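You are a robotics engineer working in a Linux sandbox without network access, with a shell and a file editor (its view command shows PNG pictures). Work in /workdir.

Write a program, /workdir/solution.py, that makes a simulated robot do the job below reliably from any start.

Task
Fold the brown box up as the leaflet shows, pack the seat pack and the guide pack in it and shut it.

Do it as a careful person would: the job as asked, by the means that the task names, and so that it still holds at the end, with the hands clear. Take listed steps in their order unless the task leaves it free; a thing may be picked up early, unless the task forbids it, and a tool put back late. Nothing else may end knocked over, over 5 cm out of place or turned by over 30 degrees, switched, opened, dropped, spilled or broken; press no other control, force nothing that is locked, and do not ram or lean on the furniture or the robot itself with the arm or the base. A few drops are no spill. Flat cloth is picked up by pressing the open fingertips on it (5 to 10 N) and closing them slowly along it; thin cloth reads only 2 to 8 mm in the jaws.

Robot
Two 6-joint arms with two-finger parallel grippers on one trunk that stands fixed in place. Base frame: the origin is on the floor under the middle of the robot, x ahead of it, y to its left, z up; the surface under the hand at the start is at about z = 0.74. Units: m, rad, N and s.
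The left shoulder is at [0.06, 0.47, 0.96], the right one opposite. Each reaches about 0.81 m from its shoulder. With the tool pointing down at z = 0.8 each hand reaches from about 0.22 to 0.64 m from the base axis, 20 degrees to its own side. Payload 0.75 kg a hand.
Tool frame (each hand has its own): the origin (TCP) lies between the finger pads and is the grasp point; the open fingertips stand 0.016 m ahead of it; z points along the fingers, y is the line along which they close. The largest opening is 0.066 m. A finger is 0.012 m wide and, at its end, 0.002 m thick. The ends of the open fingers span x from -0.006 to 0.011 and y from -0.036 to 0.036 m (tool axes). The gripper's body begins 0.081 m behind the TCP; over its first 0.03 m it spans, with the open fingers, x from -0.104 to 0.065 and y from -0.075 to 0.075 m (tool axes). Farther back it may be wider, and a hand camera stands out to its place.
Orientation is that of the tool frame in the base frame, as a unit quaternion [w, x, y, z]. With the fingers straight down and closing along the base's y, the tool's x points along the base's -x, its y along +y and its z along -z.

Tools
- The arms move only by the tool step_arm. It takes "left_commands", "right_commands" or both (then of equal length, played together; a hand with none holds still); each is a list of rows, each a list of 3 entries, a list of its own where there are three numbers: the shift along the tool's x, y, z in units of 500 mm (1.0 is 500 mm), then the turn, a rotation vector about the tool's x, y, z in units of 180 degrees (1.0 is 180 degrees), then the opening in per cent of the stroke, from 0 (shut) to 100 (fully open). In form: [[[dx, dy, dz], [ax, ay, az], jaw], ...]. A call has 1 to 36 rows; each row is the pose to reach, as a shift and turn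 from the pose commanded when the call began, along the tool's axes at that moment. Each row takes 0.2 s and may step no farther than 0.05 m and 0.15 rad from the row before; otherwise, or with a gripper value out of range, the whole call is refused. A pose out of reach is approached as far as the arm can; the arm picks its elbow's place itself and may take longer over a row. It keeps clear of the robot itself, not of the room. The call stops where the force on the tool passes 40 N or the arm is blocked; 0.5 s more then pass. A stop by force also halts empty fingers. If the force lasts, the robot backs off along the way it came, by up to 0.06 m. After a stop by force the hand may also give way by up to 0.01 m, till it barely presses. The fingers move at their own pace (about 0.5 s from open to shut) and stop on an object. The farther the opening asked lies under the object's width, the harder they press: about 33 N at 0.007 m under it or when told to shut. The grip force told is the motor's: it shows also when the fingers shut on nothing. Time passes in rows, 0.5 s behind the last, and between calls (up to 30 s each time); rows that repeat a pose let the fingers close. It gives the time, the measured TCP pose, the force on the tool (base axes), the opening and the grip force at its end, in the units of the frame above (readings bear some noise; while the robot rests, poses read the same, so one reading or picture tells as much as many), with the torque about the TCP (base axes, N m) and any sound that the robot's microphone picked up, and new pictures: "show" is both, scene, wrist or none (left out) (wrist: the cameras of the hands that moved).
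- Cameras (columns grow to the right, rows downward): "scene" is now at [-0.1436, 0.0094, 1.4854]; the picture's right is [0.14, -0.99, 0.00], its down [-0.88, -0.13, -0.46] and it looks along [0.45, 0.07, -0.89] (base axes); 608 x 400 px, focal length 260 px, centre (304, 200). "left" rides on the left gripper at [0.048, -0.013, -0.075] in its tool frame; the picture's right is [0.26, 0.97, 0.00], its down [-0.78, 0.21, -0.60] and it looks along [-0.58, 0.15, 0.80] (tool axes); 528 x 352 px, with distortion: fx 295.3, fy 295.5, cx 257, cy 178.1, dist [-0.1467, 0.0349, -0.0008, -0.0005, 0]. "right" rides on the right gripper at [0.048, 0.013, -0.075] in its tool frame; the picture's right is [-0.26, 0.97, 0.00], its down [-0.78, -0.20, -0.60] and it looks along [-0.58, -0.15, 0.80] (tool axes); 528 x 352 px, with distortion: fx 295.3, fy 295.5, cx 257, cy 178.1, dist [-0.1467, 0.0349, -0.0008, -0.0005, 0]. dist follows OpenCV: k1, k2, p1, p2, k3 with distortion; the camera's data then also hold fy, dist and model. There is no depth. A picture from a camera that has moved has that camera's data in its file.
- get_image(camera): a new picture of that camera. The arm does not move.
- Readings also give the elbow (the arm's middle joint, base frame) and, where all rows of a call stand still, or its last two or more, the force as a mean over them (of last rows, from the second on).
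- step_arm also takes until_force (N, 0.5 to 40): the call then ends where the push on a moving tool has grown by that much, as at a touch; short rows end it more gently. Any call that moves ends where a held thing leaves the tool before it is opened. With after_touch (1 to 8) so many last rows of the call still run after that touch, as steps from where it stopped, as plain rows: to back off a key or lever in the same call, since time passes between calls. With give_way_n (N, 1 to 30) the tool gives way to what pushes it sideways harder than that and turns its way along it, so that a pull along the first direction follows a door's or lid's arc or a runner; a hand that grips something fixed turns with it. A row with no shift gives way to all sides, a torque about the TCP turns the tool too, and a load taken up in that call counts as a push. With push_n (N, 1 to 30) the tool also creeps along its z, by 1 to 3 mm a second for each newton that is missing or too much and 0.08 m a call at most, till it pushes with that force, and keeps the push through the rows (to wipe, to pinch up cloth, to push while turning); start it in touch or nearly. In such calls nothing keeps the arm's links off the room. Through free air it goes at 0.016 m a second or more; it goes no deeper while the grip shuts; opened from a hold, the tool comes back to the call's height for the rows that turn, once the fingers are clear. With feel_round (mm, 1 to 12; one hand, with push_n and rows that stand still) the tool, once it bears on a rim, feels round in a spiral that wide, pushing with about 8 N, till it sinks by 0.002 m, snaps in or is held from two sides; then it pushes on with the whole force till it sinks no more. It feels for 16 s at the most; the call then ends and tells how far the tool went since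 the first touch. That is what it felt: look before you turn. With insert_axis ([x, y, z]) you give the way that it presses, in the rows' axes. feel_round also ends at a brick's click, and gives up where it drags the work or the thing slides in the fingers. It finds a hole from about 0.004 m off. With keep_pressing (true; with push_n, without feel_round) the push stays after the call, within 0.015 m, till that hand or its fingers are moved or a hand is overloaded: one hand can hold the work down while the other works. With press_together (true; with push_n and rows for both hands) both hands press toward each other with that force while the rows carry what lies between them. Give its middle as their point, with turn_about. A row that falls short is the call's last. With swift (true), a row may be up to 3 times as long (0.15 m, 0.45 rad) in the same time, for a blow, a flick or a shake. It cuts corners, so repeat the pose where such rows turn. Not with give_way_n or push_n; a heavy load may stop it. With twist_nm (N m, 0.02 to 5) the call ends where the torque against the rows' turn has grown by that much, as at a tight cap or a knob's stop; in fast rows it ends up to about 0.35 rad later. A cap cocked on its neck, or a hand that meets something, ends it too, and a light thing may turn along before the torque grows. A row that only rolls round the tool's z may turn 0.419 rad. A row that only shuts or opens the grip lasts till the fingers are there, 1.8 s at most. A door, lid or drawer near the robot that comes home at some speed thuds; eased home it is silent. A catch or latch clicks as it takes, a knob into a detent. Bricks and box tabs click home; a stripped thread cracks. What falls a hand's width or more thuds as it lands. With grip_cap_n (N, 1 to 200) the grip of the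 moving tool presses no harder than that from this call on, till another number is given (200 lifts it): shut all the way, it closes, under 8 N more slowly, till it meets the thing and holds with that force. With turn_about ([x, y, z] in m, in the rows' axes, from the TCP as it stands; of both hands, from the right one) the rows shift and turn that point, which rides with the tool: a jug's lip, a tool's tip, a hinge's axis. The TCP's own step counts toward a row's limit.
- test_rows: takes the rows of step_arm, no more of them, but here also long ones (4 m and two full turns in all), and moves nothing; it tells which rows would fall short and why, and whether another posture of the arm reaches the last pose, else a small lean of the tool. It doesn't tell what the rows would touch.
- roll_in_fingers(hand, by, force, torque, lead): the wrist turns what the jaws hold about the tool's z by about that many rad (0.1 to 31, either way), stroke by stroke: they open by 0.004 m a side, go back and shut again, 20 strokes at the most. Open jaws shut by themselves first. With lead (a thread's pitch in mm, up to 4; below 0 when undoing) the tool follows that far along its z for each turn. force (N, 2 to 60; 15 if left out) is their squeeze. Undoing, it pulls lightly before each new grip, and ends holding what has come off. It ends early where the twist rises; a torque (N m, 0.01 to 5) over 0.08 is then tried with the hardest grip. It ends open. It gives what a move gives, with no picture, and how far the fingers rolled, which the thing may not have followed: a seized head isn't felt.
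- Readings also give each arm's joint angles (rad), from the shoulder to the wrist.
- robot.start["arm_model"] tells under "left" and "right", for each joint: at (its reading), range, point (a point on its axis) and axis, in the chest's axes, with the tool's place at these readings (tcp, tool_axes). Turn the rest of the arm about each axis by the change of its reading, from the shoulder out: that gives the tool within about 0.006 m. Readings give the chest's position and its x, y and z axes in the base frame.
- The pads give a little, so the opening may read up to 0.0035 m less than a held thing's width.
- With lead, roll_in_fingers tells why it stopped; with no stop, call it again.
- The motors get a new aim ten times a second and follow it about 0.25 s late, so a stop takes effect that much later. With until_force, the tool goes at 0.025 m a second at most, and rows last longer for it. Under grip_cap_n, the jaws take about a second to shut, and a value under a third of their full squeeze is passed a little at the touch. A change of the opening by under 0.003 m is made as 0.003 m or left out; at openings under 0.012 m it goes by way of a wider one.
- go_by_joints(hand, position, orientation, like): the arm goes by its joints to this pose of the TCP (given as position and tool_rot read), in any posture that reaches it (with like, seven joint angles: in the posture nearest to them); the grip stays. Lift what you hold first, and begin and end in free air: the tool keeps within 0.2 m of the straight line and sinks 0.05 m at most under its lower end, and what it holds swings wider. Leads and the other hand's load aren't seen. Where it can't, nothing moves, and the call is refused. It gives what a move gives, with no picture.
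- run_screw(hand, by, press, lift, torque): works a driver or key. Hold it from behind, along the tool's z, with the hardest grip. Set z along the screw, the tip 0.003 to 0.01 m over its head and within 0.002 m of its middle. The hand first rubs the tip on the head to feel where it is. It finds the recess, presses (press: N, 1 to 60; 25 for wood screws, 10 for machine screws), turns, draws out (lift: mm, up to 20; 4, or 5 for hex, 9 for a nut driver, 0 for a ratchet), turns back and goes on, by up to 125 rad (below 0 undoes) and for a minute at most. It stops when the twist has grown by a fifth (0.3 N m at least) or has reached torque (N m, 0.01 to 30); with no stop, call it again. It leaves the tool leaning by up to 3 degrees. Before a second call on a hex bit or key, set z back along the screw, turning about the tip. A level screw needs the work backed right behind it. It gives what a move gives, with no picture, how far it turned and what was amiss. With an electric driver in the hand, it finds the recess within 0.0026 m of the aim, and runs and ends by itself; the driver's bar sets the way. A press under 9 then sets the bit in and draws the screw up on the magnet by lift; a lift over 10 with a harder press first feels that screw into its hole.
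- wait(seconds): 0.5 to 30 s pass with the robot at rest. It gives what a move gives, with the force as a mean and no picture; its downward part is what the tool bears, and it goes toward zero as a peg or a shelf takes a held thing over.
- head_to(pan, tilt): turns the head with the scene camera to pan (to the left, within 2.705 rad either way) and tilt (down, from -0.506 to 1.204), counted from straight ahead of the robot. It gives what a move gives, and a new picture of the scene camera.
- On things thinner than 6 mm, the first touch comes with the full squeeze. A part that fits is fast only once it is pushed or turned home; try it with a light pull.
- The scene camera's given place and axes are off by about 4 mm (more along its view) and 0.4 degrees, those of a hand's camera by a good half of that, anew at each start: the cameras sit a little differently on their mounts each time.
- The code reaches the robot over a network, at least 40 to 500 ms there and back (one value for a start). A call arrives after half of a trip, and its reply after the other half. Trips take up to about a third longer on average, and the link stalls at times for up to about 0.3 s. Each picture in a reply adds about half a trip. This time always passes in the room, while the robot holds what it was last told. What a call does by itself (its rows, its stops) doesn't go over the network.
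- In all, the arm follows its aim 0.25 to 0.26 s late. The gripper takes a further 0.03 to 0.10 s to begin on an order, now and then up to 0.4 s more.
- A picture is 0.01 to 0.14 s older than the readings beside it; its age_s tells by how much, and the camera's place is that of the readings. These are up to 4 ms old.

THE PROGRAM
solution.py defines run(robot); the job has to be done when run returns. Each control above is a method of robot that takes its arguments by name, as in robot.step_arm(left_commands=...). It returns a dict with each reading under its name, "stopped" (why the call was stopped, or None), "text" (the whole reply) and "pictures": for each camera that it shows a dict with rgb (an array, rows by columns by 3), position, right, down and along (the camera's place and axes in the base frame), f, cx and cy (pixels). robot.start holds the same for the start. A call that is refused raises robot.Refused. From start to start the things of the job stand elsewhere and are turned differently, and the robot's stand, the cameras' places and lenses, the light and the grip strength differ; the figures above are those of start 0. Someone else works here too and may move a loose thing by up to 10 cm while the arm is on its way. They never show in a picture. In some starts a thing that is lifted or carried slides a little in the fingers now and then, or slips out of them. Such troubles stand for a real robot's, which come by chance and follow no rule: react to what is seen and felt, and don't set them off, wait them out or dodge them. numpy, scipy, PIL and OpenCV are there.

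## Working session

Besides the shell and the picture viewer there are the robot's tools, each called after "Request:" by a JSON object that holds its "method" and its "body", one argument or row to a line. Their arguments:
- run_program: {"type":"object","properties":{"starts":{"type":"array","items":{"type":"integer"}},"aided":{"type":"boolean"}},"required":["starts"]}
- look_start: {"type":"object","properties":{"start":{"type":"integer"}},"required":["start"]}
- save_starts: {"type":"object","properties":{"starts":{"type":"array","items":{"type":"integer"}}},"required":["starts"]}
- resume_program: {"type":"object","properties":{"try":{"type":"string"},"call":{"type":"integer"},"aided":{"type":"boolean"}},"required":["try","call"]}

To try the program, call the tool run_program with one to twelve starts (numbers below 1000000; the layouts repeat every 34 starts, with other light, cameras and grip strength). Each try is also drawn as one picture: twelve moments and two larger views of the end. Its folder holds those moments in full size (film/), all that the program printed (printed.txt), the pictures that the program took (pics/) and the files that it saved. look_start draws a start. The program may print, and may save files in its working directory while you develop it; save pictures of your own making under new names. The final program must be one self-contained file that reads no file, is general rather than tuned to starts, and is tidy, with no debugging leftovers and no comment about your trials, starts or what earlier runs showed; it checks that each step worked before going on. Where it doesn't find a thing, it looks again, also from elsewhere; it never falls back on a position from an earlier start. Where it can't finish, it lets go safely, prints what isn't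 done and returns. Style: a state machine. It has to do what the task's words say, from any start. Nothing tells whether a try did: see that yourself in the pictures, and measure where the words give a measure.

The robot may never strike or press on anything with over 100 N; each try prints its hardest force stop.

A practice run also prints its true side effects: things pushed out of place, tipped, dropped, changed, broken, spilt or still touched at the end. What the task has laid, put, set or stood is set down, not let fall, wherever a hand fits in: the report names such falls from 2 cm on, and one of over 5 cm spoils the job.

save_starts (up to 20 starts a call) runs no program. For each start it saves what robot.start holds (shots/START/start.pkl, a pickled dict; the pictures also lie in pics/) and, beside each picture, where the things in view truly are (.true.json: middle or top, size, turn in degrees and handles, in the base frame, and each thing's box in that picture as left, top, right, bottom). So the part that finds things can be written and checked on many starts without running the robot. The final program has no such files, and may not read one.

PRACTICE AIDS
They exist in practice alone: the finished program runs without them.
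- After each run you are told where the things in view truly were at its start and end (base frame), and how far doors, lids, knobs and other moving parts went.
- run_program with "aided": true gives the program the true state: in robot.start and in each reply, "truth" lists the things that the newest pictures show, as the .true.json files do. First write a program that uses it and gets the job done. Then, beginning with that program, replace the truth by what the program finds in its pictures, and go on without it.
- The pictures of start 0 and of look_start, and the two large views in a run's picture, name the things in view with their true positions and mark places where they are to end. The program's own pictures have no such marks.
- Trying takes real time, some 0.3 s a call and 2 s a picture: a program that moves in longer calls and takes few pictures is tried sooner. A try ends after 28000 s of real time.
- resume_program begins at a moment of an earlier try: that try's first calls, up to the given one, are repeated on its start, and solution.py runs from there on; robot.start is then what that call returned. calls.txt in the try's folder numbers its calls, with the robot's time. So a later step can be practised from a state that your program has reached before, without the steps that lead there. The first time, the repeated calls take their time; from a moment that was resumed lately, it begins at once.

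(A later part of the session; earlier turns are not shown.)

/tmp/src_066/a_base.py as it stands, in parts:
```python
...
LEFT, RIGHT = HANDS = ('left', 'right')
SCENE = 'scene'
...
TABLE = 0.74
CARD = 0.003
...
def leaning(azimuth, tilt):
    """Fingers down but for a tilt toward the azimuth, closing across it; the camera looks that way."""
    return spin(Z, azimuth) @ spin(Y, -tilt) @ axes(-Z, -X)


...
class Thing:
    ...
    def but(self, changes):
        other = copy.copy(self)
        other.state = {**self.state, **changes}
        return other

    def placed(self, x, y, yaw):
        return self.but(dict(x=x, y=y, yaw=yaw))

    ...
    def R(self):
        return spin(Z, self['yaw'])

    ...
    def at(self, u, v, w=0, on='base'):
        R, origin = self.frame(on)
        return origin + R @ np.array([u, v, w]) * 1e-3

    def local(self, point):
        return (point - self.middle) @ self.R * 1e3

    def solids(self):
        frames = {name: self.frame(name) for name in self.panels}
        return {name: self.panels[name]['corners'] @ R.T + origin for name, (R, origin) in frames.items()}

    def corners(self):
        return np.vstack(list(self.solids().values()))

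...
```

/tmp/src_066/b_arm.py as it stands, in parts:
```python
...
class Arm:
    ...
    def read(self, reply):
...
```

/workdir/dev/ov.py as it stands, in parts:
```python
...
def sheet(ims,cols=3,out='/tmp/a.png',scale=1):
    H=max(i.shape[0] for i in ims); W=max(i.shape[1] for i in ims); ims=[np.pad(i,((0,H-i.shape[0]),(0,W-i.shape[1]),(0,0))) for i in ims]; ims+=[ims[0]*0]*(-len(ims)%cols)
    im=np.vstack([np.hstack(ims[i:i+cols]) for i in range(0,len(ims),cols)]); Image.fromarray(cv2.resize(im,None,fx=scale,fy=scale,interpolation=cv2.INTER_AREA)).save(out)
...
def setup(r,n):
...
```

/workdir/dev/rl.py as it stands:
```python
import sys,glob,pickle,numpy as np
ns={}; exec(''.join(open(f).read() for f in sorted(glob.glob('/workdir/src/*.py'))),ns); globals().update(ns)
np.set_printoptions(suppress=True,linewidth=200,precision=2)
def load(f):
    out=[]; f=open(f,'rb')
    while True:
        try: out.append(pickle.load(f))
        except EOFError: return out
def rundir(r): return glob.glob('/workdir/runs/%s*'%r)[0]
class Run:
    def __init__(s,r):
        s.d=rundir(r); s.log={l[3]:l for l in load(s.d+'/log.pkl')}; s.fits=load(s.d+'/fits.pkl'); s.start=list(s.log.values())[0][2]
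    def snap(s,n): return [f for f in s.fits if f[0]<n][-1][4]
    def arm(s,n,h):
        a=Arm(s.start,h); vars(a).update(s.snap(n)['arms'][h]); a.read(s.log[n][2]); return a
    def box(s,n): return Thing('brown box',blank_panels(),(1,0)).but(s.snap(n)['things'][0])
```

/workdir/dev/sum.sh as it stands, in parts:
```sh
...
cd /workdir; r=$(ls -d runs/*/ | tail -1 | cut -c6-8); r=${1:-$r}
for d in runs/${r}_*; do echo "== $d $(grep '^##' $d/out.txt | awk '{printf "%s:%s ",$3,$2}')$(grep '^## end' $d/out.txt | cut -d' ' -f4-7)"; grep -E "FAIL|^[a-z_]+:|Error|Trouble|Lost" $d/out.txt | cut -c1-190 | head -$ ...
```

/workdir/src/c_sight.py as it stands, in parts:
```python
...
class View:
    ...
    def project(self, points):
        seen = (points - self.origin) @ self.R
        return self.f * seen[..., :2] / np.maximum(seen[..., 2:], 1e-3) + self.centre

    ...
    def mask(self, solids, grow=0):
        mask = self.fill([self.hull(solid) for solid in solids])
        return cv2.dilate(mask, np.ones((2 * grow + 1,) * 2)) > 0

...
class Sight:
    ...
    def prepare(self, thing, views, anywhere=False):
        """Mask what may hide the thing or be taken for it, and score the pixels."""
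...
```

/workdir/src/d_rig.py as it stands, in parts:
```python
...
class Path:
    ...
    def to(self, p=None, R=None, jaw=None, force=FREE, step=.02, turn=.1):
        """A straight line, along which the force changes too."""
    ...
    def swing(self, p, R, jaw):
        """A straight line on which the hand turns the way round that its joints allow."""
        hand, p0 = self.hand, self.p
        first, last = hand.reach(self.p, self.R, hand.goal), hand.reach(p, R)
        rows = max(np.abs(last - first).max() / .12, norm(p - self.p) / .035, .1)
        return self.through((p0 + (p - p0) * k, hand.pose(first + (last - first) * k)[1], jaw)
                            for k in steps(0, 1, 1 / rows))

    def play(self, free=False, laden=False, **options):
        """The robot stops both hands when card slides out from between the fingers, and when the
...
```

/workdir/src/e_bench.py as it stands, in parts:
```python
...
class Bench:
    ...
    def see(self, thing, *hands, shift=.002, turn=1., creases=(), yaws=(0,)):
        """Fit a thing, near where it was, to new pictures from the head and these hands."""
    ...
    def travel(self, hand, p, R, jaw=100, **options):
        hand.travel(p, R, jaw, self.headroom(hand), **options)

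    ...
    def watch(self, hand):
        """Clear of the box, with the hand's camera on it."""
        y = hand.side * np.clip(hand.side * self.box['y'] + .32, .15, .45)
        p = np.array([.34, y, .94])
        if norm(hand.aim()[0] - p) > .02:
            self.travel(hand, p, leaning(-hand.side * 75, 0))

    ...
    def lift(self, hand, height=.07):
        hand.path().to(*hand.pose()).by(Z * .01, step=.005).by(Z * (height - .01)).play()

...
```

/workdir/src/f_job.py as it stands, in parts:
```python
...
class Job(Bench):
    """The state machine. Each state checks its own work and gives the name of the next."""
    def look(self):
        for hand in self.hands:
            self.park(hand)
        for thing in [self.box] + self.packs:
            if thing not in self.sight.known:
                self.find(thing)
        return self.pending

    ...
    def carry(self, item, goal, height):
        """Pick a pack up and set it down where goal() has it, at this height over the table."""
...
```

```bash
cd /workdir; grep -l "" runs/06[3-7]*/out.txt | while read f; do grep -HE "^[a-z_]+:" $f | cut -c6-130; done | sed 's/\/out.txt//' | grep -E "clear_table|pack:" ; echo; awk '/^## .* clear_table/,/^## .* turn_blank/' runs/067_start5/out.txt | cut -c1-150 | head -40; awk '/^## .* pack/,/^## .* shut/' runs/067_start11/out.txt | cut -c1-130 | sed -n 12,40p
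```

```text
063_start12:pack: the guide pack is not where it was
063_start20:clear_table: the left hand reads a width of 0.0 mm
063_start20:clear_table: the guide pack is not where it was
063_start6:clear_table: the seat pack is not where it was
066_start20:clear_table: the left hand reads a width of 0.0 mm
066_start20:clear_table: the guide pack is not where it was
066_start23:pack: stopped in row 14 (left hand): the held thing left the tool; the commanded pose is now the measured
066_start3:pack: stopped in row 10 (left hand): the held thing left the tool; the commanded pose is now the measured 
066_start3:pack: the brown box is not where it was
067_start11:pack: stopped in row 8 (left hand): the held thing left the tool; the commanded pose is now the measured 
067_start14:clear_table: the guide pack is not where it was
067_start14:clear_table: the left hand cannot reach [0.61 0.1  0.81]
067_start14:clear_table: the left hand cannot reach [0.61 0.1  0.81]
067_start14:clear_table: the left hand cannot reach [0.61 0.1  0.81]
067_start14:clear_table: the left hand cannot reach [0.61 0.1  0.81]
067_start5:clear_table: the left hand reads a width of 0.0 mm
067_start5:clear_table: the seat pack is not where it was

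## 49 clear_table t 61 real 128  
 v 50 clear_table seat  s ok 1.00/54 s1 moved[2 -3 0] err[6.0 0.6 -1.2]  |  
 v 51 clear_table guide s ok 0.96/50 s1 moved[3 -3 -0] err[4.6 -0.4 -1.7]  |  
  m 52 grip.approach l[204.7 371.1 62.8] e[0 -0 -2] F[2 -2 -9] w61.9  
 v 54 grip.approach guide sl ok 1.00/79 s2 moved[-3 1 1] err[1.7 0.6 -0.4]  |  
  m 55 carry.grip l[214.4 365.4 3.9] e[2 -1 -2] F[1 -0 -2] w45.8  
  m 56 carry.hover l[178.4 426.6 33.0] e[1 1 -3] F[2 -3 -3] w45.8  
 v 58 clear_table.carry brown sl ok 0.91/351 s4 moved[-1 -1 0] err[2.9 0.1 0.1]  |  
  m 59 carry.set_down l[179.5 426.1 1.9] e[-2 0 -4] F[0 -2 -10] w45.8  
  m 60 carry.set_down l[180.0 424.8 79.5] e[-1 -1 -1] F[0 1 1] w52.8  
 v 62 clear_table guide sl ok 0.99/72 s1 moved[-2 2 -1] err[1.1 0.8 0.4]  |  
  m 63 grip.approach l[48.7 387.6 66.0] e[-0 -0 1] F[1 -1 -10] w57.7  
 v 65 grip.approach seat  sl ok 0.57/93 s12 moved[-2 5 1] err[-7.4 -55.1 1.7]  |  
  m 66 carry.grip l[47.8 395.7 3.3] e[-0 2 -2] F[-0 -1 -7] w0.0  
clear_table: the left hand reads a width of 0.0 mm
## 66 recover t 96 real 191  
  m 67 let_go.release l[48.1 393.6 56.2] e[0 -0 1] F[-1 1 9] w32.9  
  m 68 let_go.lift l[48.1 393.3 178.3] e[0 -0 -0] F[-0 1 7] w32.9  
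  m 69 survey.watch l[10.4 367.9 197.4] e[-0 0 -1] F[-1 2 4] w66.1  
  m 70 survey.watch r[-144.1 -212.5 197.9] e[-1 0 -1] F[1 -0 -9] w66.1  
 v 73 recover.survey brown slr ok 0.98/707 s1 moved[-1 0 -0] err[2.3 0.5 -0.0]  |  
## 73 look t 110 real 219  
## 75 clear_table t 114 real 224  
 v 76 clear_table seat  s FAIL 0.09/54 s1 moved[0 0 0] err[-10.4 -74.1 1.7]  |  
clear_table: the seat pack is not where it was
## 76 recover t 114 real 225  
  m 77 survey.watch l[9.3 367.6 199.6] e[-1 1 1] F[0 0 2] w66.1  
  m 78 survey.watch r[-142.9 -213.5 198.4] e[-1 -0 -0] F[1 -0 -9] w66.1  
 v 81 recover.survey brown slr ok 0.98/714 s0 moved[-0 0 -0] err[2.2 0.6 -0.0]  |  
## 81 look t 120 real 239  
 v 84 look.find seat  s ok 1.00/54 s0 moved[-1 -2 15] err[2.7 -0.5 -0.3]  |  
## 84 clear_table t 124 real 245  
 v 85 clear_table seat  s ok 1.00/54 s0 moved[0 -0 0] err[2.7 -0.6 -0.2]  |  
 v 86 clear_table guide s ok 1.00/50 s0 moved[0 -1 -1] err[1.3 -0.1 -0.7]  |  
## 87 turn_blank t 126 real 250  
 v 348 pack seat  sl ok 1.00/55 s0 moved[1 1 0] err[1.2 -0.9 -0.5]  |  
  m 349 pack.watch l[-29.0 320.6 198.9] e[2 0 0] F[-1 1 -5] w65.5  
 v 351 pack brown sl ok 0.87/486 s3 moved[-0 0 0] err[0.4 -1.1 -0.3] side- 86/89 fe+ 85/90 fe- 85/90 |  
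 v 352 pack guide s ok 1.00/48 s1 moved[1 -4 -2] err[1.8 -1.8 -1.3]  |  
  m 353 grip.approach l[122.7 227.1 65.2] e[1 0 1] F[1 -1 -3] w61.6  
 v 355 grip.approach guide sl ok 1.00/81 s2 moved[-1 -0 1] err[0.9 -1.8 0.1]  |  
  m 356 carry.grip l[121.2 212.6 5.3] e[1 -2 -0] F[1 -1 -4] w45.6  
  m 357 carry.hover l[120.4 214.5 62.0] e[89 219 -6] F[0 -0 -2] w16.0  STOP stopped in row 8 (left hand): the held thing left the 
pack: stopped in row 8 (left hand): the held thing left the tool; the commanded pose is now the measured one
## 357 recover t 838 real 1159  
  m 358 let_go.release l[120.6 225.1 111.9] e[-0 0 1] F[1 1 4] w32.8  
  m 359 let_go.lift l[120.5 227.0 179.5] e[-0 2 1] F[-2 2 9] w32.8  
  m 360 survey.watch l[-29.7 320.0 200.2] e[-1 -0 2] F[-1 1 -1] w65.5  
  m 361 survey.watch r[-35.6 -319.5 199.0] e[0 0 0] F[-1 -1 3] w65.9  
 v 364 recover.survey brown slr ok 0.90/738 s28 moved[1 -3 0] err[1.4 -4.2 -0.1] side- 86/89 fe+ 85/90 fe- 85/90 |  
## 364 look t 846 real 1167  
 v 367 look.find guide s ok 0.98/49 s7 moved[-2 2 -154] err[2.3 -1.1 -4.6]  |  
## 367 pack t 849 real 1170  
  m 368 pack.watch l[-28.5 319.5 199.9] e[1 -1 1] F[2 -1 -3] w65.5  
 v 370 pack brown sl ok 0.88/531 s5 moved[1 2 -0] err[2.1 -2.1 -0.3] fe+ 85/90 fe- 85/90 |  
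 v 371 pack guide s ok 0.96/49 s0 moved[0 -0 -0] err[2.8 -1.3 -5.0]  |  
  m 372 grip.approach l[120.3 229.3 65.2] e[-0 -0 1] F[2 -1 -4] w61.6  
 v 374 grip.approach guide sl ok 1.00/84 s5 moved[-0 0 4] err[2.3 -1.2 -1.2]  |  
  m 375 carry.grip l[120.0 216.2 6.0] e[1 -1 0] F[0 -1 1] w45.6  
  m 376 carry.hover l[29.8 -3.2 64.5] e[-1 1 -3] F[0 -1 -0] w45.6  
 v 378 pack.carry brown sl ok 0.95/382 s1 moved[-1 1 -0] err[1.4 -1.3 -0.4] fe+ 85/90 fe- 85/90 |  
  m 379 carry.set_down l[30.0 -4.6 9.4] e[-1 -1 1] F[1 -2 -7] w45.6  
  m 380 carry.set_down l[30.8 -3.7 81.9] e[-0 0 -2] F[-1 1 3] w52.6  
 v 382 pack guide sl ok 0.57/44 s0 moved[0 0 -0] err[2.2 -0.4 -0.5]  |  
```

```bash
cd /workdir; awk '/^## .* shut/,/^## end/' runs/067_start4/out.txt | cut -c1-170 | head -42; grep -h "STOP" runs/067*/out.txt | cut -c1-200 | grep -v "left the tool"
```

```text
## 341 shut t 892 real 1186  
  m 343 press.approach l[-1.6 93.1 80.3] e[-2 0 1] F[1 -0 0] w65.7  
 v 345 press.approach brown sl ok 0.95/397 s4 moved[0 0 0] err[-0.2 0.2 0.3] flap 82/79 side- 86/89 fe+ 85/90 fe- 85/90 |  
  m 346 tuck.press l[-1.6 69.1 45.1] e[-2 4 -6] F[2 -4 -6] w65.8  
  m 347 tuck.approach r[2.6 -266.4 75.2] e[3 0 2] F[1 2 -1] w66.0  
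 v 349 tuck.approach brown sr ok 0.96/342 s0 moved[-1 -0 -0] err[-0.1 -0.3 0.1] side- 86/89 fe+ 85/90 fe- 85/90 |  
  m 351 shut.tuck r[1.6 28.3 99.9] e[2 -0 0] F[-0 1 -1] w66.0 back 91 lid 62 be- 90 
  m 352 shut.tuck l[-1.9 80.9 47.4] e[-2 -1 -1] F[-1 3 5] w65.7  
  m 353 shut.tuck r[1.3 31.5 93.5] e[1 -1 1] F[-1 0 -3] w65.9 lid 66 
  m 354 shut.tuck r[1.0 34.9 84.5] e[2 -1 -1] F[-0 3 -5] w66.0 lid 71 
  m 355 shut.tuck r[0.1 36.6 82.0] e[2 -1 -0] F[-1 2 -2] w66.0  
  m 356 shut.tuck l[1.1 71.2 49.2] e[1 0 1] F[1 -3 -5] w65.7 lid 72 flap 84 
  m 357 shut.tuck l[1.2 64.5 48.7] e[2 2 0] F[1 -4 -7] w65.7 flap 94 
  m 358 shut.tuck l[0.7 62.2 49.5] e[2 2 1] F[1 -5 -7] w65.7 box[372 25 -0]  
  m 359 shut.tuck r[0.4 39.4 78.1] e[2 -1 7] F[2 7 -11] w66.0 lid 74 flap 96 
  m 360 shut.tuck l[0.8 75.7 30.5] e[1 -2 0] F[1 -1 -1] w65.7  
  m 361 shut r[7.6 49.0 78.0] e[8 5 36] F[0 0 -1] w66.0 box[378 35 -1] be- 101 STOP stopped in row 11 (right hand): the force on the tool passed
shut: stopped in row 11 (right hand): the force on the tool passed its limit at 40 N (the readings are from after the stop); the commanded pose is now the measured one
## 361 recover t 939 real 1228  
  m 362 let_go.release l[3.1 111.6 63.4] e[-1 -3 -1] F[-2 6 2] w65.7 be- 93 
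  m 363 let_go.lift l[1.8 110.9 179.9] e[-1 -1 2] F[0 1 0] w65.7 flap 94 be- 90 
  m 364 let_go.release r[7.5 17.5 118.6] e[1 -1 1] F[-2 -3 4] w66.0 back 80 lid 61 flap 79 
  m 365 let_go.lift r[8.7 15.2 180.8] e[1 -2 2] F[-3 -6 4] w66.0 back 50 lid 43 be- 87 
  m 366 survey.watch l[-32.9 321.1 198.9] e[-1 1 1] F[-1 -0 1] w65.7  
  m 367 survey.watch r[-33.8 -320.8 200.6] e[-3 -1 2] F[1 0 -6] w66.0  
 v 370 recover.survey brown slr ok 0.81/714 s8 moved[7 7 -1] err[0.7 -0.9 -0.2] back 46/50 lid 47/43 fe+ 85/90 fe- 85/90 |  
## 370 look t 960 real 1247  
## 372 shut t 965 real 1249  
  m 373 press.approach l[-1.5 92.8 79.4] e[-2 -0 0] F[0 1 5] w65.7  
 v 375 press.approach brown sl ok 0.96/438 s2 moved[-0 1 0] err[0.2 -0.2 -0.0] back 46/50 lid 47/43 fe+ 85/90 fe- 85/90 |  
  m 376 tuck.press l[-0.5 65.1 48.2] e[-0 0 -3] F[0 0 -7] w65.7  
  m 377 tuck.approach r[1.2 -149.9 162.6] e[1 -0 -1] F[-1 0 3] w66.0  
 v 379 tuck.approach brown sr ok 0.96/398 s3 moved[-1 -0 -0] err[-0.2 -0.2 -0.2] back 46/50 lid 47/43 fe+ 85/90 fe- 85/90 |  
  m 380 shut.tuck r[2.2 27.7 97.9] e[2 -1 -2] F[-1 2 -8] w66.0 back 84 lid 70 
  m 381 shut.tuck l[-2.3 80.7 48.5] e[-2 -1 -3] F[-0 2 5] w65.7  
  m 382 shut.tuck r[1.2 31.5 90.7] e[1 -0 -2] F[-1 0 -5] w66.0 back 86 lid 72 
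  m 383 shut.tuck r[0.3 34.5 85.7] e[1 -1 -2] F[-2 -2 -1] w65.9 back 88 
  m 384 shut.tuck r[0.4 36.5 82.9] e[1 -1 -1] F[-2 -2 0] w66.0 lid 74 
  m 385 shut.tuck l[-0.2 71.3 50.6] e[-0 0 -1] F[0 0 1] w65.7  
  m 386 shut.tuck l[0.3 65.4 50.7] e[0 3 -2] F[2 -4 -3] w65.7 flap 90 
  m 387 shut.tuck l[1.5 61.2 50.7] e[2 2 -2] F[3 -6 -6] w65.7 flap 98 
  m 388 shut.tuck r[0.5 40.7 68.8] e[2 -0 -3] F[-0 2 -4] w66.0 lid 82 flap 96 
  m 273 seat_front.press l[0.0 66.5 44.9] e[0 -1 -1] F[-2 2 -15] w65.9 top 90 inner 90 STOP stopped in row 13 (left hand): the force on the tool passed 
  m 157 raise_sides.pinch r[-56.4 -21.1 8.6] e[-4 -1 -1] F[6 0 -1] w24.2 side- 139 fe- -8 STOP stopped in row 3 (right hand): the force on the tool passed 
  m 361 shut r[7.6 49.0 78.0] e[8 5 36] F[0 0 -1] w66.0 box[378 35 -1] be- 101 STOP stopped in row 11 (right hand): the force on the tool passed
  m 150 raise_sides.pinch r[-53.6 -20.0 9.5] e[-2 -0 0] F[6 1 -4] w24.7 box[390 -113 3] side- 140 fe- -11 be- -11 STOP stopped in row 3 (right hand): the force on the tool passed 
```

```bash
cd /workdir; for d in runs/066* runs/067*; do echo "$d $(awk '/^## .* shut/,/^## end/' $d/out.txt | grep -E '^  m' | sed -n '2p;11p;12p;13p' | sed -E 's/ F\[[^]]*\] w[0-9.]+//; s/  m [0-9]+ [a-z.]+//; s/(be|fe|side|wing)[+-] [0-9]+//g' | tr '\n' '|' | tr -s ' ')"; done | cut -c6-230
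```

```text
066_start1  l[-0.7 67.5 48.2] e[-1 3 -3] | l[1.1 61.6 52.6] e[3 1 -0] flap 105 | r[0.7 40.1 71.2] e[1 -0 -1] back 88 lid 80 | l[0.7 78.1 28.8] e[1 0 -1] flap 94 |
066_start2  l[1.2 65.0 50.5] e[1 0 -1] | l[0.1 61.1 53.8] e[2 1 0] flap 106 | r[1.6 39.4 70.3] e[0 0 3] box[374 27 -1] back 87 lid 82 flap 100 | l[0.7 77.1 31.2] e[1 -1 1] flap 92 |
066_start20  l[1.8 65.2 49.0] e[2 1 -2] | l[1.5 60.2 52.2] e[3 0 0] flap 108 | r[0.1 40.0 71.0] e[2 -1 -1] box[375 25 -1] lid 79 flap 101 | l[1.0 77.4 31.7] e[1 -1 2] flap 95 |
066_start23  l[1.2 65.5 50.1] e[1 1 -1] | l[-0.3 61.7 52.9] e[2 2 -1] flap 106 | r[0.1 39.7 71.2] e[0 -2 -2] back 88 lid 82 | l[2.1 78.0 29.9] e[2 0 -0] flap 92 |
066_start3  l[0.8 65.1 48.6] e[1 1 -2] | l[-0.9 61.2 51.6] e[1 2 -2] flap 110 | r[-0.6 39.3 69.3] e[-0 -0 -1] back 86 lid 84 flap 104 | l[0.0 78.6 28.9] e[0 1 -1] box[361 5 -6] flap 91 |
066_start4 
066_start5  l[0.7 64.4 49.1] e[1 -0 -2] | l[0.5 61.1 52.1] e[2 1 1] back 89 flap 106 | r[-0.4 40.6 70.4] e[1 -1 -1] back 86 lid 83 flap 104 | l[0.8 76.9 31.7] e[1 -1 2] flap 91 |
066_start6 
067_start1  l[-1.0 65.4 49.4] e[-1 1 -2] | l[1.1 60.7 52.6] e[1 1 -1] flap 105 | r[-1.0 39.5 70.8] e[-0 -1 -1] back 89 lid 80 | l[0.1 78.3 30.2] e[0 0 0] flap 94 |
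067_start11  l[0.3 65.9 48.6] e[0 1 -2] | l[-0.1 61.1 51.8] e[1 0 -1] flap 103 | r[-0.2 40.4 70.9] e[1 -2 -2] back 89 lid 80 | l[1.6 77.6 29.5] e[2 -0 -0] flap 94 |
067_start13  l[0.8 63.9 50.3] e[1 -1 -1] | l[-0.0 61.2 53.4] e[1 1 0] flap 106 | r[-0.1 39.2 70.7] e[0 -1 -0] back 88 lid 80 | l[1.7 77.5 30.7] e[2 -0 1] flap 93 |
067_start14 
067_start15  l[-0.6 65.6 47.7] e[-1 1 -3] | l[1.6 64.7 48.2] e[2 8 -6] flap 94 | r[-0.1 40.7 71.3] e[1 -1 -1] back 89 lid 79 flap 100 | l[-0.1 78.3 28.8] e[-0 0 -1] box[376 23 0] flap 93 |
067_start3  l[1.6 66.0 49.3] e[2 1 -2] | l[0.4 61.7 51.5] e[3 1 -0] flap 104 | r[-0.6 39.2 70.9] e[2 -1 1] back 89 lid 80 flap 102 | l[3.4 78.1 31.1] e[3 0 1] flap 94 |
067_start4  l[-1.6 69.1 45.1] e[-2 4 -6] | l[0.7 62.2 49.5] e[2 2 1] box[372 25 -0] | r[0.4 39.4 78.1] e[2 -1 7] lid 74 flap 96 | l[0.8 75.7 30.5] e[1 -2 0] |
067_start5  l[0.9 66.3 48.2] e[1 2 -3] | l[0.0 61.4 51.3] e[2 1 -0] flap 105 | r[0.4 39.3 69.7] e[0 -1 -4] back 88 lid 82 flap 104 | l[0.7 76.5 30.5] e[1 -2 1] flap 92 |
067_start6  l[0.6 64.0 50.8] e[1 -1 -0] | l[0.5 60.6 54.1] e[1 0 -0] flap 110 | r[0.2 40.3 71.2] e[-0 1 -1] back 87 lid 81 | l[1.0 77.8 29.9] e[1 -0 -0] flap 92 |
067_start7  l[1.3 64.6 50.3] e[1 -0 -1] | l[-0.4 61.7 51.9] e[1 2 -2] flap 109 | r[-0.0 40.6 70.6] e[1 -1 -2] back 86 lid 83 flap 106 | l[1.0 78.7 30.0] e[1 1 -0] flap 91 |
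067_start8  l[1.3 66.0 48.4] e[1 1 -3] | l[-0.5 61.7 51.0] e[1 2 -2] flap 103 | r[-0.1 39.7 70.9] e[2 -1 -2] lid 80 | l[1.5 78.1 30.0] e[1 0 -0] flap 95 |
067_start9  l[0.2 66.2 47.1] e[0 2 -4] | l[0.4 61.7 50.1] e[2 2 -1] flap 103 | r[-0.2 40.4 70.7] e[2 -1 -1] lid 80 | l[0.5 77.4 30.0] e[1 -1 -0] back 89 flap 94 |
```

```bash
cd /workdir; cat dev/ov.py dev/reg.py; python3 dev/ov.py 067_start13 373
```

```text
"""ov.py RUN CALL...: redo the fits that ended at these calls and draw them"""
import sys,os
exec(open('/workdir/dev/rl.py').read())
from PIL import Image
def overlay(view,thing):
    s=view.score; base=np.dstack([view.light]*3)*.7; base[...,0]+=np.maximum(s,0)*70; base[...,1]+=np.maximum(-s,0)*50; base[...,2]+=(s==0)*70
    im=np.clip(base,0,255).astype(np.uint8).copy(); o,P,px,n=view.outline(thing)
    if len(P)>3:
        miss,clear,known=view.edges(px,n,3)
        for p,m,c,k in zip(px,miss,clear,known): cv2.circle(im,tuple(np.round(p*16).astype(int).tolist()),16,(255,255,0) if c>.3 and abs(m)<2 else (255,0,255) if k else (0,0,0),-1,cv2.LINE_AA,4)
    return im
def sheet(ims,cols=3,out='/tmp/a.png',scale=1):
    H=max(i.shape[0] for i in ims); W=max(i.shape[1] for i in ims); ims=[np.pad(i,((0,H-i.shape[0]),(0,W-i.shape[1]),(0,0))) for i in ims]; ims+=[ims[0]*0]*(-len(ims)%cols)
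    im=np.vstack([np.hstack(ims[i:i+cols]) for i in range(0,len(ims),cols)]); Image.fromarray(cv2.resize(im,None,fx=scale,fy=scale,interpolation=cv2.INTER_AREA)).save(out)
def balance(r,c):
    if os.environ.get('NOWB'): return np.ones(3)
    B=vars(r).setdefault('B',{})
    if c not in B:
        p=dict([l[2]['pictures'][c] for l in r.log.values() if l[0]=='get_image' and c in l[2]['pictures']][0]); p['rgb']=cv2.imdecode(p['rgb'],1); B[c]=View(c,p).balance
    return B[c]
def setup(r,n):
    _,name,cams,guesses,snap,tb=[f for f in r.fits if f[0]==n][-1]
    arms={h:Arm(r.start,h) for h in HANDS}; last=[r.log[k][2] for k in sorted(r.log) if k<=n and 'left_position' in r.log[k][2]][-1]
    for h,a in arms.items(): vars(a).update(snap['arms'][h]); a.read(last)
    things=[Thing('brown box',blank_panels(),(1,0)),pack('seat pack',78,42,24,(-1,-2)),pack('guide pack',60,46,20,eval(os.environ.get('TINT','(2,3)')))]
    S=Sight(arms,things); S.x,S.P=snap['x'].copy(),snap['P'].copy(); S.known={t for t in things if t.name in snap['known']}
    for t,st in zip(things,snap['things']): t.state=dict(st)
    views=[]
    for i,c in enumerate(cams):
        p=dict(r.log[n-len(cams)+1+i][2]['pictures'][c]); p['rgb']=cv2.imdecode(p['rgb'],1); views.append(View(c,p,arms.get(c),balance(r,c)))
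    return S,[t for t in things if t.name==name][0],views,guesses,tb
if __name__=='__main__':
    ims=[]
    for a in sys.argv[1:]:
        if not a.isdigit(): r=Run(a); continue
        S,t,views,guesses,tb=setup(r,int(a)); ok=S.fit(t,views,guesses,0); print(a,S.last['support'],S.last['count'],{k:round(v,3) for k,v in t.state.items() if abs(v)>.01})
        ims+=[overlay(v,t) for v in views]
    sheet(ims,2 if len(ims) in(2,4) else 3,scale=1 if len(ims)<5 else .8)
"""reg.py OUT RUN...: redo all logged fits"""
import sys,os
os.environ['OMP_NUM_THREADS']=os.environ['OPENBLAS_NUM_THREADS']='1'
src=open('/workdir/dev/ov.py').read(); exec(src[:src.index("if __name__")])
cv2.setNumThreads(1)
from multiprocessing import Pool
def one(d):
    r=Run(d); out=[]; T={}; truth={}
    for n,l in r.log.items(): T.update({t['name']:t for t in l[2].get('truth',[])}); truth[n]=dict(T)
    for n in sorted({f[0] for f in r.fits}):
        if n<50: continue
        S,t,views,guesses,tb=setup(r,n)
        if os.environ.get('ONLY','') not in t.name: continue
        S.fit(t,views,guesses,0)
        if t.name!='brown box': q=truth[n].get(t.name); tb=dict(x=q['centre'][0],y=q['centre'][1],yaw=q['yaw'])
        out.append((d,n,t.name,''.join(v.camera[0] for v in views),S.last['support'],S.last['count'],S.last['surprise'],dict(t.state),tb))
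    return out,{c:balance(r,c) for c in ('scene','left','right')}
if __name__=='__main__':
    runs=[os.path.basename(d) for a in sys.argv[2:] for d in sorted(glob.glob('/workdir/runs/%s*'%a))]
    res=Pool().map(one,runs,1); pickle.dump(res,open(sys.argv[1],'wb'))
    for out,B in res:
        b=[o for o in out if o[2]=='brown box']; t=''
        if b:
            sup=np.array([o[4] for o in b]); E=np.array([[(o[7]['x']-o[8]['x'])*1e3,(o[7]['y']-o[8]['y'])*1e3,wrap(o[7]['yaw']-o[8]['yaw'],180)] for o in b]); E=np.abs(E-np.median(E,0))
            t='sup %s err %s'%(np.percentile(sup,[0,10,50]),np.percentile(E,80,axis=0))
        print(out[0][0],t,'seat',np.array(sorted(o[4] for o in out if o[2][0]=='s')[:3]),'guide',np.array(sorted(o[4] for o in out if o[2][0]=='g')[:3]))
373 0.37142857142857144 35 {'x': np.float64(0.404), 'y': np.float64(0.023), 'z': np.float64(0.753), 'yaw': np.float64(87.337)}
```

View /tmp/a.png

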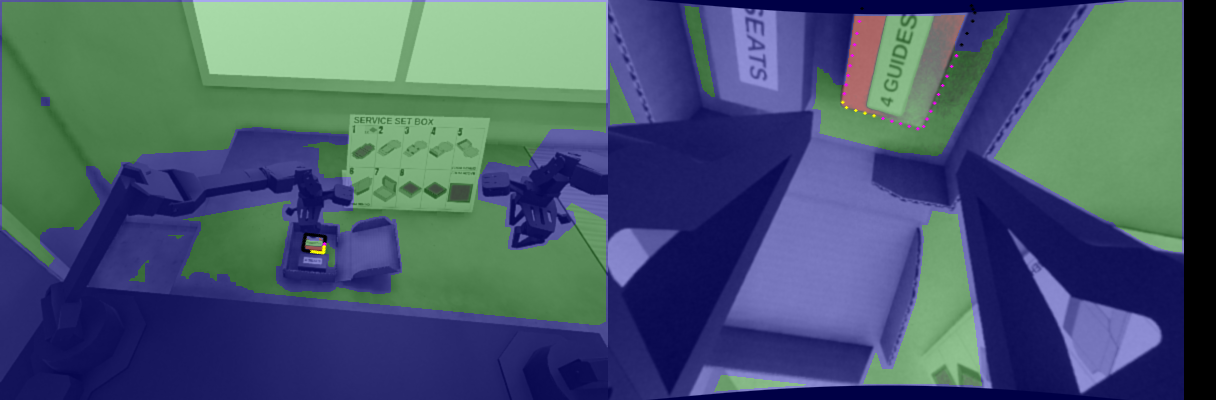

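```bash
cd /workdir; cat > /tmp/v.py <<'EOF'
src=open('/workdir/dev/ov.py').read(); exec(src[:src.index("if __name__")])
ims=[];rows=[]
for s in (1,3,4,5,6,7,8,9,11,13,15):
    r=Run('067_start%d'%s if s!=1 else '067_start1/..'[:-3]+'') if s!=1 else None
    if r is None:
        rundir0=rundir; rundir=lambda x:'/workdir/runs/'+x; r=Run('067_start1'); rundir=rundir0
    n=[f[0] for f in r.fits if f[1]=='guide pack'][-1]
    S,t,views,g,tb=setup(r,n); S.prepare(t,views); v=views[0]
    p=cv2.imdecode(r.log[n-1][2]['pictures']['scene']['rgb'],1); c=v.project(t.middle).astype(int)
    ims.append(cv2.resize(p[c[1]-32:c[1]+32,c[0]-36:c[0]+36],None,fx=4,fy=4,interpolation=cv2.INTER_CUBIC))
    box,seat=S.things[:2]
    for v in views:
        def col(m):
            m=m&v.inside&~v.dark
            return np.array([np.percentile(x[m],[25,50,75]) for x in (v.warmth,v.green)]).round(2).tolist() if m.sum()>5 else None
        m=v.mask([t.corners()]); tone=v.warmth+2*v.green; m&=tone>np.percentile(tone[m],60)
        print(s,v.camera[0],'guide',col(m),'lid',col(v.mask([box.solids()['lid']])),'floor',col(v.mask([box.solids()['base']])&~v.mask([t.corners(),seat.corners()],1)))
sheet(ims,4)
EOF
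python3 /tmp/v.py
```

```text
1 s guide [[0.56, 0.64, 0.67], [0.12, 0.14, 0.18]] lid [[0.41, 0.43, 0.46], [-0.0, 0.0, 0.02]] floor [[0.41, 0.44, 0.48], [0.03, 0.05, 0.08]]
1 l guide [[0.71, 0.78, 0.82], [0.03, 0.07, 0.12]] lid [[0.46, 0.48, 0.5], [-0.08, -0.07, -0.06]] floor [[0.47, 0.52, 0.57], [-0.03, 0.0, 0.02]]
3 s guide [[0.57, 0.65, 0.68], [0.13, 0.15, 0.21]] lid [[0.38, 0.39, 0.43], [0.02, 0.03, 0.05]] floor [[0.39, 0.42, 0.46], [0.06, 0.08, 0.09]]
3 l guide [[0.98, 1.0, 1.02], [-0.04, -0.02, 0.0]] lid [[0.61, 0.63, 0.65], [-0.15, -0.13, -0.1]] floor [[0.43, 0.52, 0.58], [-0.08, -0.0, 0.02]]
4 s guide [[0.42, 0.5, 0.63], [0.23, 0.27, 0.32]] lid [[0.39, 0.41, 0.43], [0.03, 0.04, 0.06]] floor [[0.38, 0.42, 0.46], [0.06, 0.08, 0.11]]
4 l guide [[0.88, 0.91, 0.94], [0.0, 0.02, 0.04]] lid [[0.57, 0.6, 0.63], [-0.1, -0.09, -0.06]] floor [[0.44, 0.51, 0.53], [-0.02, 0.03, 0.04]]
5 s guide [[0.64, 0.67, 0.71], [0.1, 0.12, 0.17]] lid [[0.4, 0.41, 0.42], [-0.02, -0.0, 0.01]] floor [[0.34, 0.38, 0.41], [0.02, 0.04, 0.05]]
5 l guide [[0.74, 0.75, 0.77], [0.05, 0.07, 0.08]] lid [[0.42, 0.43, 0.44], [-0.05, -0.04, -0.04]] floor [[0.35, 0.4, 0.42], [-0.02, 0.01, 0.02]]
6 s guide [[0.8, 0.86, 0.9], [0.09, 0.13, 0.16]] lid [[0.53, 0.56, 0.57], [-0.07, -0.06, -0.03]] floor [[0.47, 0.5, 0.52], [-0.03, -0.02, -0.01]]
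6 l guide [[0.82, 0.86, 0.89], [-0.0, 0.03, 0.05]] lid [[0.47, 0.49, 0.5], [-0.08, -0.07, -0.05]] floor [[0.44, 0.48, 0.51], [-0.03, 0.0, 0.02]]
7 s guide [[0.62, 0.66, 0.71], [0.16, 0.18, 0.23]] lid [[0.37, 0.38, 0.39], [0.03, 0.04, 0.05]] floor [[0.34, 0.37, 0.43], [0.05, 0.06, 0.07]]
7 l guide [[0.52, 0.55, 0.58], [0.04, 0.05, 0.06]] lid [[0.37, 0.38, 0.39], [-0.05, -0.04, -0.03]] floor [[0.33, 0.37, 0.39], [-0.02, 0.0, 0.01]]
8 s guide [[0.68, 0.76, 0.82], [0.12, 0.18, 0.21]] lid [[0.48, 0.51, 0.53], [-0.01, 0.0, 0.03]] floor [[0.37, 0.43, 0.49], [0.03, 0.05, 0.08]]
8 l guide [[0.62, 0.66, 0.71], [0.05, 0.09, 0.14]] lid [[0.42, 0.43, 0.46], [-0.07, -0.06, -0.05]] floor [[0.42, 0.47, 0.5], [-0.02, 0.01, 0.02]]
9 s guide [[0.64, 0.7, 0.77], [0.08, 0.11, 0.15]] lid [[0.5, 0.52, 0.53], [-0.04, -0.02, 0.01]] floor [[0.43, 0.48, 0.5], [0.01, 0.03, 0.06]]
9 l guide [[0.8, 0.82, 0.84], [-0.03, -0.01, 0.01]] lid [[0.48, 0.49, 0.5], [-0.1, -0.1, -0.08]] floor [[0.47, 0.5, 0.54], [-0.06, -0.02, -0.01]]
11 s guide [[0.73, 0.79, 0.9], [0.21, 0.24, 0.27]] lid [[0.62, 0.67, 0.7], [-0.04, -0.02, 0.02]] floor [[0.48, 0.56, 0.63], [0.03, 0.06, 0.07]]
11 l guide [[0.65, 0.68, 0.71], [0.02, 0.04, 0.05]] lid [[0.4, 0.41, 0.43], [-0.06, -0.05, -0.04]] floor [[0.41, 0.45, 0.5], [-0.01, 0.02, 0.03]]
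13 s guide [[0.83, 0.88, 0.94], [0.11, 0.17, 0.21]] lid [[0.55, 0.58, 0.59], [-0.07, -0.05, -0.03]] floor [[0.48, 0.51, 0.52], [-0.03, -0.02, -0.01]]
13 l guide [[0.62, 0.66, 0.72], [0.03, 0.06, 0.1]] lid [[0.43, 0.44, 0.47], [-0.09, -0.08, -0.07]] floor [[0.42, 0.46, 0.49], [-0.04, 0.0, 0.02]]
15 s guide [[0.95, 1.06, 1.16], [0.06, 0.1, 0.13]] lid [[0.61, 0.71, 0.73], [-0.08, -0.06, -0.01]] floor [[0.47, 0.53, 0.59], [-0.01, 0.02, 0.04]]
15 l guide [[0.83, 0.85, 0.87], [0.06, 0.09, 0.12]] lid [[0.51, 0.53, 0.55], [-0.1, -0.09, -0.08]] floor [[0.46, 0.5, 0.53], [-0.04, -0.01, 0.0]]
```

View /tmp/a.png

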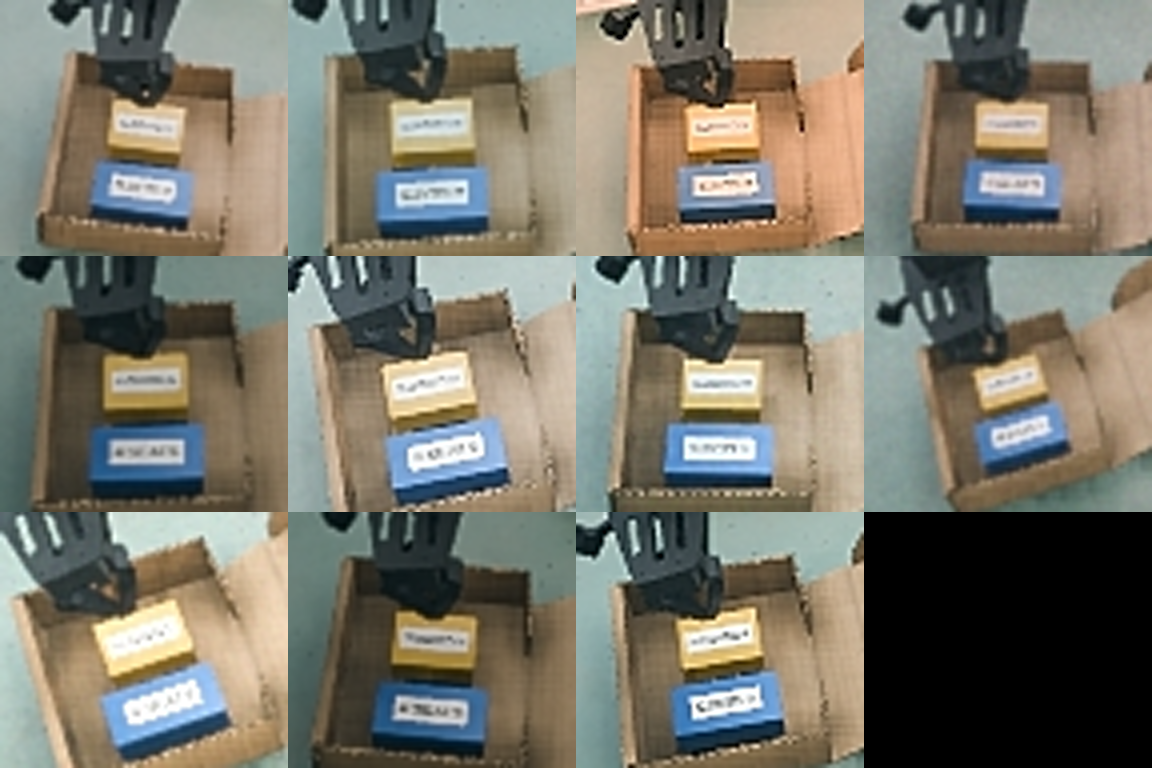

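```bash
cd /workdir; cat > /tmp/drop.py <<'EOF'

class Dropped(Exception): pass
def drop_pack(self):
    box=self.box
    for item,u,v in zip(self.packs,(-31,31),DROPS):
        def goal(): return item.placed(*box.at(u,-4)[:2],box['yaw']+90).but({'z':TABLE+CARD+item.size[2]/2})
        def hover(hand,p,R,height):
            path,z=hand.path(),TABLE+.007+height
            path.to(np.r_[path.p[:2],z],step=.008)
            path.swing(np.r_[(path.p+p)[:2]/2,z],R,0).to(np.r_[p[:2],z])
            path.rows=[(p,R,100 if box.local(p)[1]<v+45 else 0,f) for p,R,j,f in path.rows]
            try: path.play()
            finally: raise Dropped()
        self.hover=hover
        self.watch(self.left); self.see(item,shift=.005,turn=3)
        try: self.carry(item,goal,.062)
        except Dropped: pass
        self.lift(self.left,.06); self.watch(self.left)
        self.rig.look(SCENE); self.rig.look(LEFT)
        self.travel(self.left,box.at(0,25,150),box.R@leaning(-90,-25)); self.rig.look(LEFT)
        t=self.rig.robot.T[item.name]; print('DROP',item.name,v,box.local(np.array(t['centre'])).round(),{k:t[k] for k in t if k in('yaw','tilt','size')})
    self.watch(self.left); self.rig.look(SCENE); self.rig.look(LEFT)
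    return 'done'
Job.pack=drop_pack
EOF
python3 dev/build.py from=067_start7:336 extra=/tmp/drop.py "DROPS=(85,55)"
```

```text
built
```

Request:
{"method": "resume_program", "body": {
  "try": "067_start7",
  "call": 336,
  "aided": true
}}

```text
start 7: the program ran to its end; ended at 921 s after 70 calls; force stops 0; side effects: seat pack was let fall 2 cm into its place; picture: runs/068_start7/film.png
truly, at the start (base frame, m): brown box middle [0.513, -0.122, 0.741], turned -169.0 degrees; seat pack middle [0.326, 0.078, 0.752], turned -121.0 degrees; brown box inside top [0.514, -0.124, 0.743], turned -169.0 degrees; guide pack middle [0.504, 0.136, 0.75], turned 63.0 degrees; brown box right side middle [0.412, -0.142, 0.741], turned to 0.0 degrees (shut 90.0, open 0.0); brown box right front ear middle [0.394, -0.048, 0.741], turned to -0.0 degrees (shut 90.0, open 0.0); brown box right back ear middle [0.429, -0.233, 0.741], turned to 0.0 degrees (shut 90.0, open 0.0); brown box front wall middle [0.496, -0.031, 0.741], turned to -0.0 degrees (shut 90.0, open 0.0); brown box wall top middle [0.491, -0.006, 0.741], turned to -0.0 degrees (shut 90.0, open 0.0); brown box inner wall middle [0.487, 0.018, 0.741], turned to 0.0 degrees (shut 90.0, open 0.0); brown box back wall middle [0.531, -0.214, 0.741], turned to -0.0 degrees (shut 90.0, open 0.0); brown box right lid wing middle [0.456, -0.321, 0.741], turned to 0.0 degrees (shut 90.0, open 0.0); brown box lid middle [0.547, -0.301, 0.741], turned to 0.0 degrees (shut 90.0, open 0.0); brown box left side middle [0.615, -0.103, 0.741], turned to 0.0 degrees (shut 90.0, open 0.0); brown box left front ear middle [0.597, -0.01, 0.741], turned to -0.0 degrees (shut 90.0, open 0.0); brown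 box left back ear middle [0.632, -0.194, 0.741], turned to 0.0 degrees (shut 90.0, open 0.0)
truly, at the end (base frame, m): brown box middle [0.371, 0.023, 0.741], turned -178.0 degrees; seat pack middle [0.335, 0.127, 0.774], turned -89.0 degrees; brown box inside top [0.371, 0.021, 0.743], turned -178.0 degrees; guide pack middle [0.488, 0.255, 0.75], turned 90.0 degrees; brown box wall top middle [0.369, 0.091, 0.785], turned to 89.8 degrees (shut 90.0, open 0.0); brown box front wall middle [0.369, 0.095, 0.763], turned to 89.3 degrees (shut 90.0, open 0.0); brown box inner wall middle [0.369, 0.087, 0.763], turned to 89.2 degrees (shut 90.0, open 0.0); brown box right front ear middle [0.315, 0.09, 0.763], turned to 89.5 degrees (shut 90.0, open 0.0); brown box right side middle [0.29, 0.02, 0.763], turned to 89.3 degrees (shut 90.0, open 0.0); brown box left side middle [0.453, 0.025, 0.763], turned to 89.5 degrees (shut 90.0, open 0.0); brown box right back ear middle [0.316, -0.049, 0.763], turned to 86.6 degrees (shut 90.0, open 0.0); brown box left back ear middle [0.431, -0.045, 0.763], turned to 86.8 degrees (shut 90.0, open 0.0); brown box back wall middle [0.374, -0.068, 0.751], turned to 25.4 degrees (shut 90.0, open 0.0); brown box lid flap middle [0.378, -0.204, 0.833], turned to 79.0 degrees (shut 90.0, open 0.0); brown box right lid wing middle [0.298, -0.146, 0.804], turned to 85.7 degrees (shut 90.0, open 0.0); brown box lid middle [0.377, -0.148, 0.788], turned to -0.4 degrees (shut 90.0, open 0.0)
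truly, parts that move: brown box right side turns from 90 (shut) to 0 (open) degrees: 0 at the start, 0 to 143 on the way, 89.3 at the end; brown box right front ear turns from 90 (shut) to 0 (open) degrees: -0 at the start, -19.9 to 146 on the way, 89.5 at the end; brown box right back ear turns from 90 (shut) to 0 (open) degrees: 0 at the start, -19.8 to 146.5 on the way, 86.6 at the end; brown box front wall turns from 90 (shut) to 0 (open) degrees: -0 at the start, -4.1 to 90.7 on the way, 89.3 at the end; brown box wall top turns from 90 (shut) to 0 (open) degrees: -0 at the start, -0.1 to 93.7 on the way, 89.8 at the end; brown box inner wall turns from 90 (shut) to 0 (open) degrees: 0 at the start, 0 to 122.4 on the way, 89.2 at the end; brown box back wall turns from 90 (shut) to 0 (open) degrees: -0 at the start, -1.2 to 69.6 on the way, 25.4 at the end; brown box right lid wing turns from 90 (shut) to 0 (open) degrees: 0 at the start, -0.9 to 144.9 on the way, 85.7 at the end
```

```bash
cd /workdir; d=$(ls -d runs/*/ | tail -1); echo $d; grep -E "DROP|Error|hover" $d/out.txt | cut -c1-200; ls $d/pics | tail -8
```

```text
runs/068_start7/
  m 343 carry.hover l[-29.4 -3.8 65.1] e[2 0 -2] F[-1 1 1] w65.6 box[371 23 2]  
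447_scene.json
447_scene.png
449_scene.json
449_scene.png
451_scene.json
451_scene.png
452_left.json
452_left.png
```

```bash
cd /workdir; cut -c1-170 runs/068_start7/out.txt | sed -n 5,30p; python3 - <<'EOF'
src=open('/workdir/dev/ov.py').read(); exec(src[:src.index("if __name__")])
r=Run('068_start7'); ims=[]
for n,l in r.log.items():
    if l[0]=='get_image' and 343<n<356:
        c,p=list(l[2]['pictures'].items())[0]; ims.append(cv2.imdecode(p['rgb'],1)); print(n,c)
sheet(ims[:4],2)
EOF
```

```text
 v 341 grip.approach seat  sl ok 0.98/85 s1 moved[0 1 0] err[2.1 -1.4 0.0]  |  
  m 342 carry.grip l[-40.4 226.3 3.9] e[-0 1 -1] F[-0 0 -6] w41.7  
  m 343 carry.hover l[-29.4 -3.8 65.1] e[2 0 -2] F[-1 1 1] w65.6 box[371 23 2]  
  m 344 drop_pack.lift l[-29.8 -4.6 124.0] e[-0 -1 -1] F[-1 2 9] w65.6  
  m 345 drop_pack.watch l[-30.1 321.3 197.9] e[-2 1 -1] F[-3 1 5] w65.6  
pack: the left hand cannot reach [0.37 0.05 0.89]
## 347 recover t 843 real 25  
  m 348 survey.watch r[-36.4 -317.5 199.5] e[-1 2 1] F[-0 -0 1] w66.0  
 v 351 recover.survey brown slr ok 0.85/687 s39 moved[0 -11 1] err[0.5 -6.3 -0.7] side- 86/89 fe+ 85/90 fe- 85/90 |  
## 351 look t 845 real 30  
 v 354 look.find seat  s ok 0.81/36 s0 moved[0 5 -27] err[17.3 2.1 31.8]  |  
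## 354 pack t 848 real 33  
  m 355 drop_pack.watch l[-24.3 320.1 199.0] e[1 -0 1] F[0 -0 1] w65.6  
 v 356 drop_pack seat  s ok 0.81/37 s0 moved[-0 1 0] err[17.2 2.6 31.9]  |  
  m 357 grip.approach l[-19.3 114.2 64.8] e[-2 1 -1] F[-0 -1 -4] w57.6  
 v 359 grip.approach seat  sl FAIL 0.35/55 s0 moved[0 0 0] err[17.2 2.6 31.9]  |  
pack: the seat pack is not where it was
## 359 recover t 855 real 43  
  m 360 let_go.release l[-17.2 113.9 114.2] e[0 0 -1] F[-1 0 8] w57.6  
  m 361 let_go.lift l[-16.7 113.0 176.3] e[1 -1 -2] F[-2 2 10] w57.6  
  m 362 survey.watch l[-26.2 321.2 198.4] e[-1 1 -0] F[-2 1 3] w65.6  
  m 363 survey.watch r[-38.1 -320.2 198.6] e[1 -1 0] F[1 1 1] w66.0  
 v 366 recover.survey brown slr ok 0.85/694 s18 moved[0 1 0] err[0.8 -4.8 -0.7] side- 86/89 fe+ 85/90 fe- 85/90 |  
## 366 look t 866 real 58  
 v 369 look.find seat  s ok 0.80/35 s0 moved[4 -3 3] err[17.2 2.5 32.3]  |  
## 369 pack t 868 real 62  
346 scene
347 left
349 scene
350 left
351 right
354 scene
```

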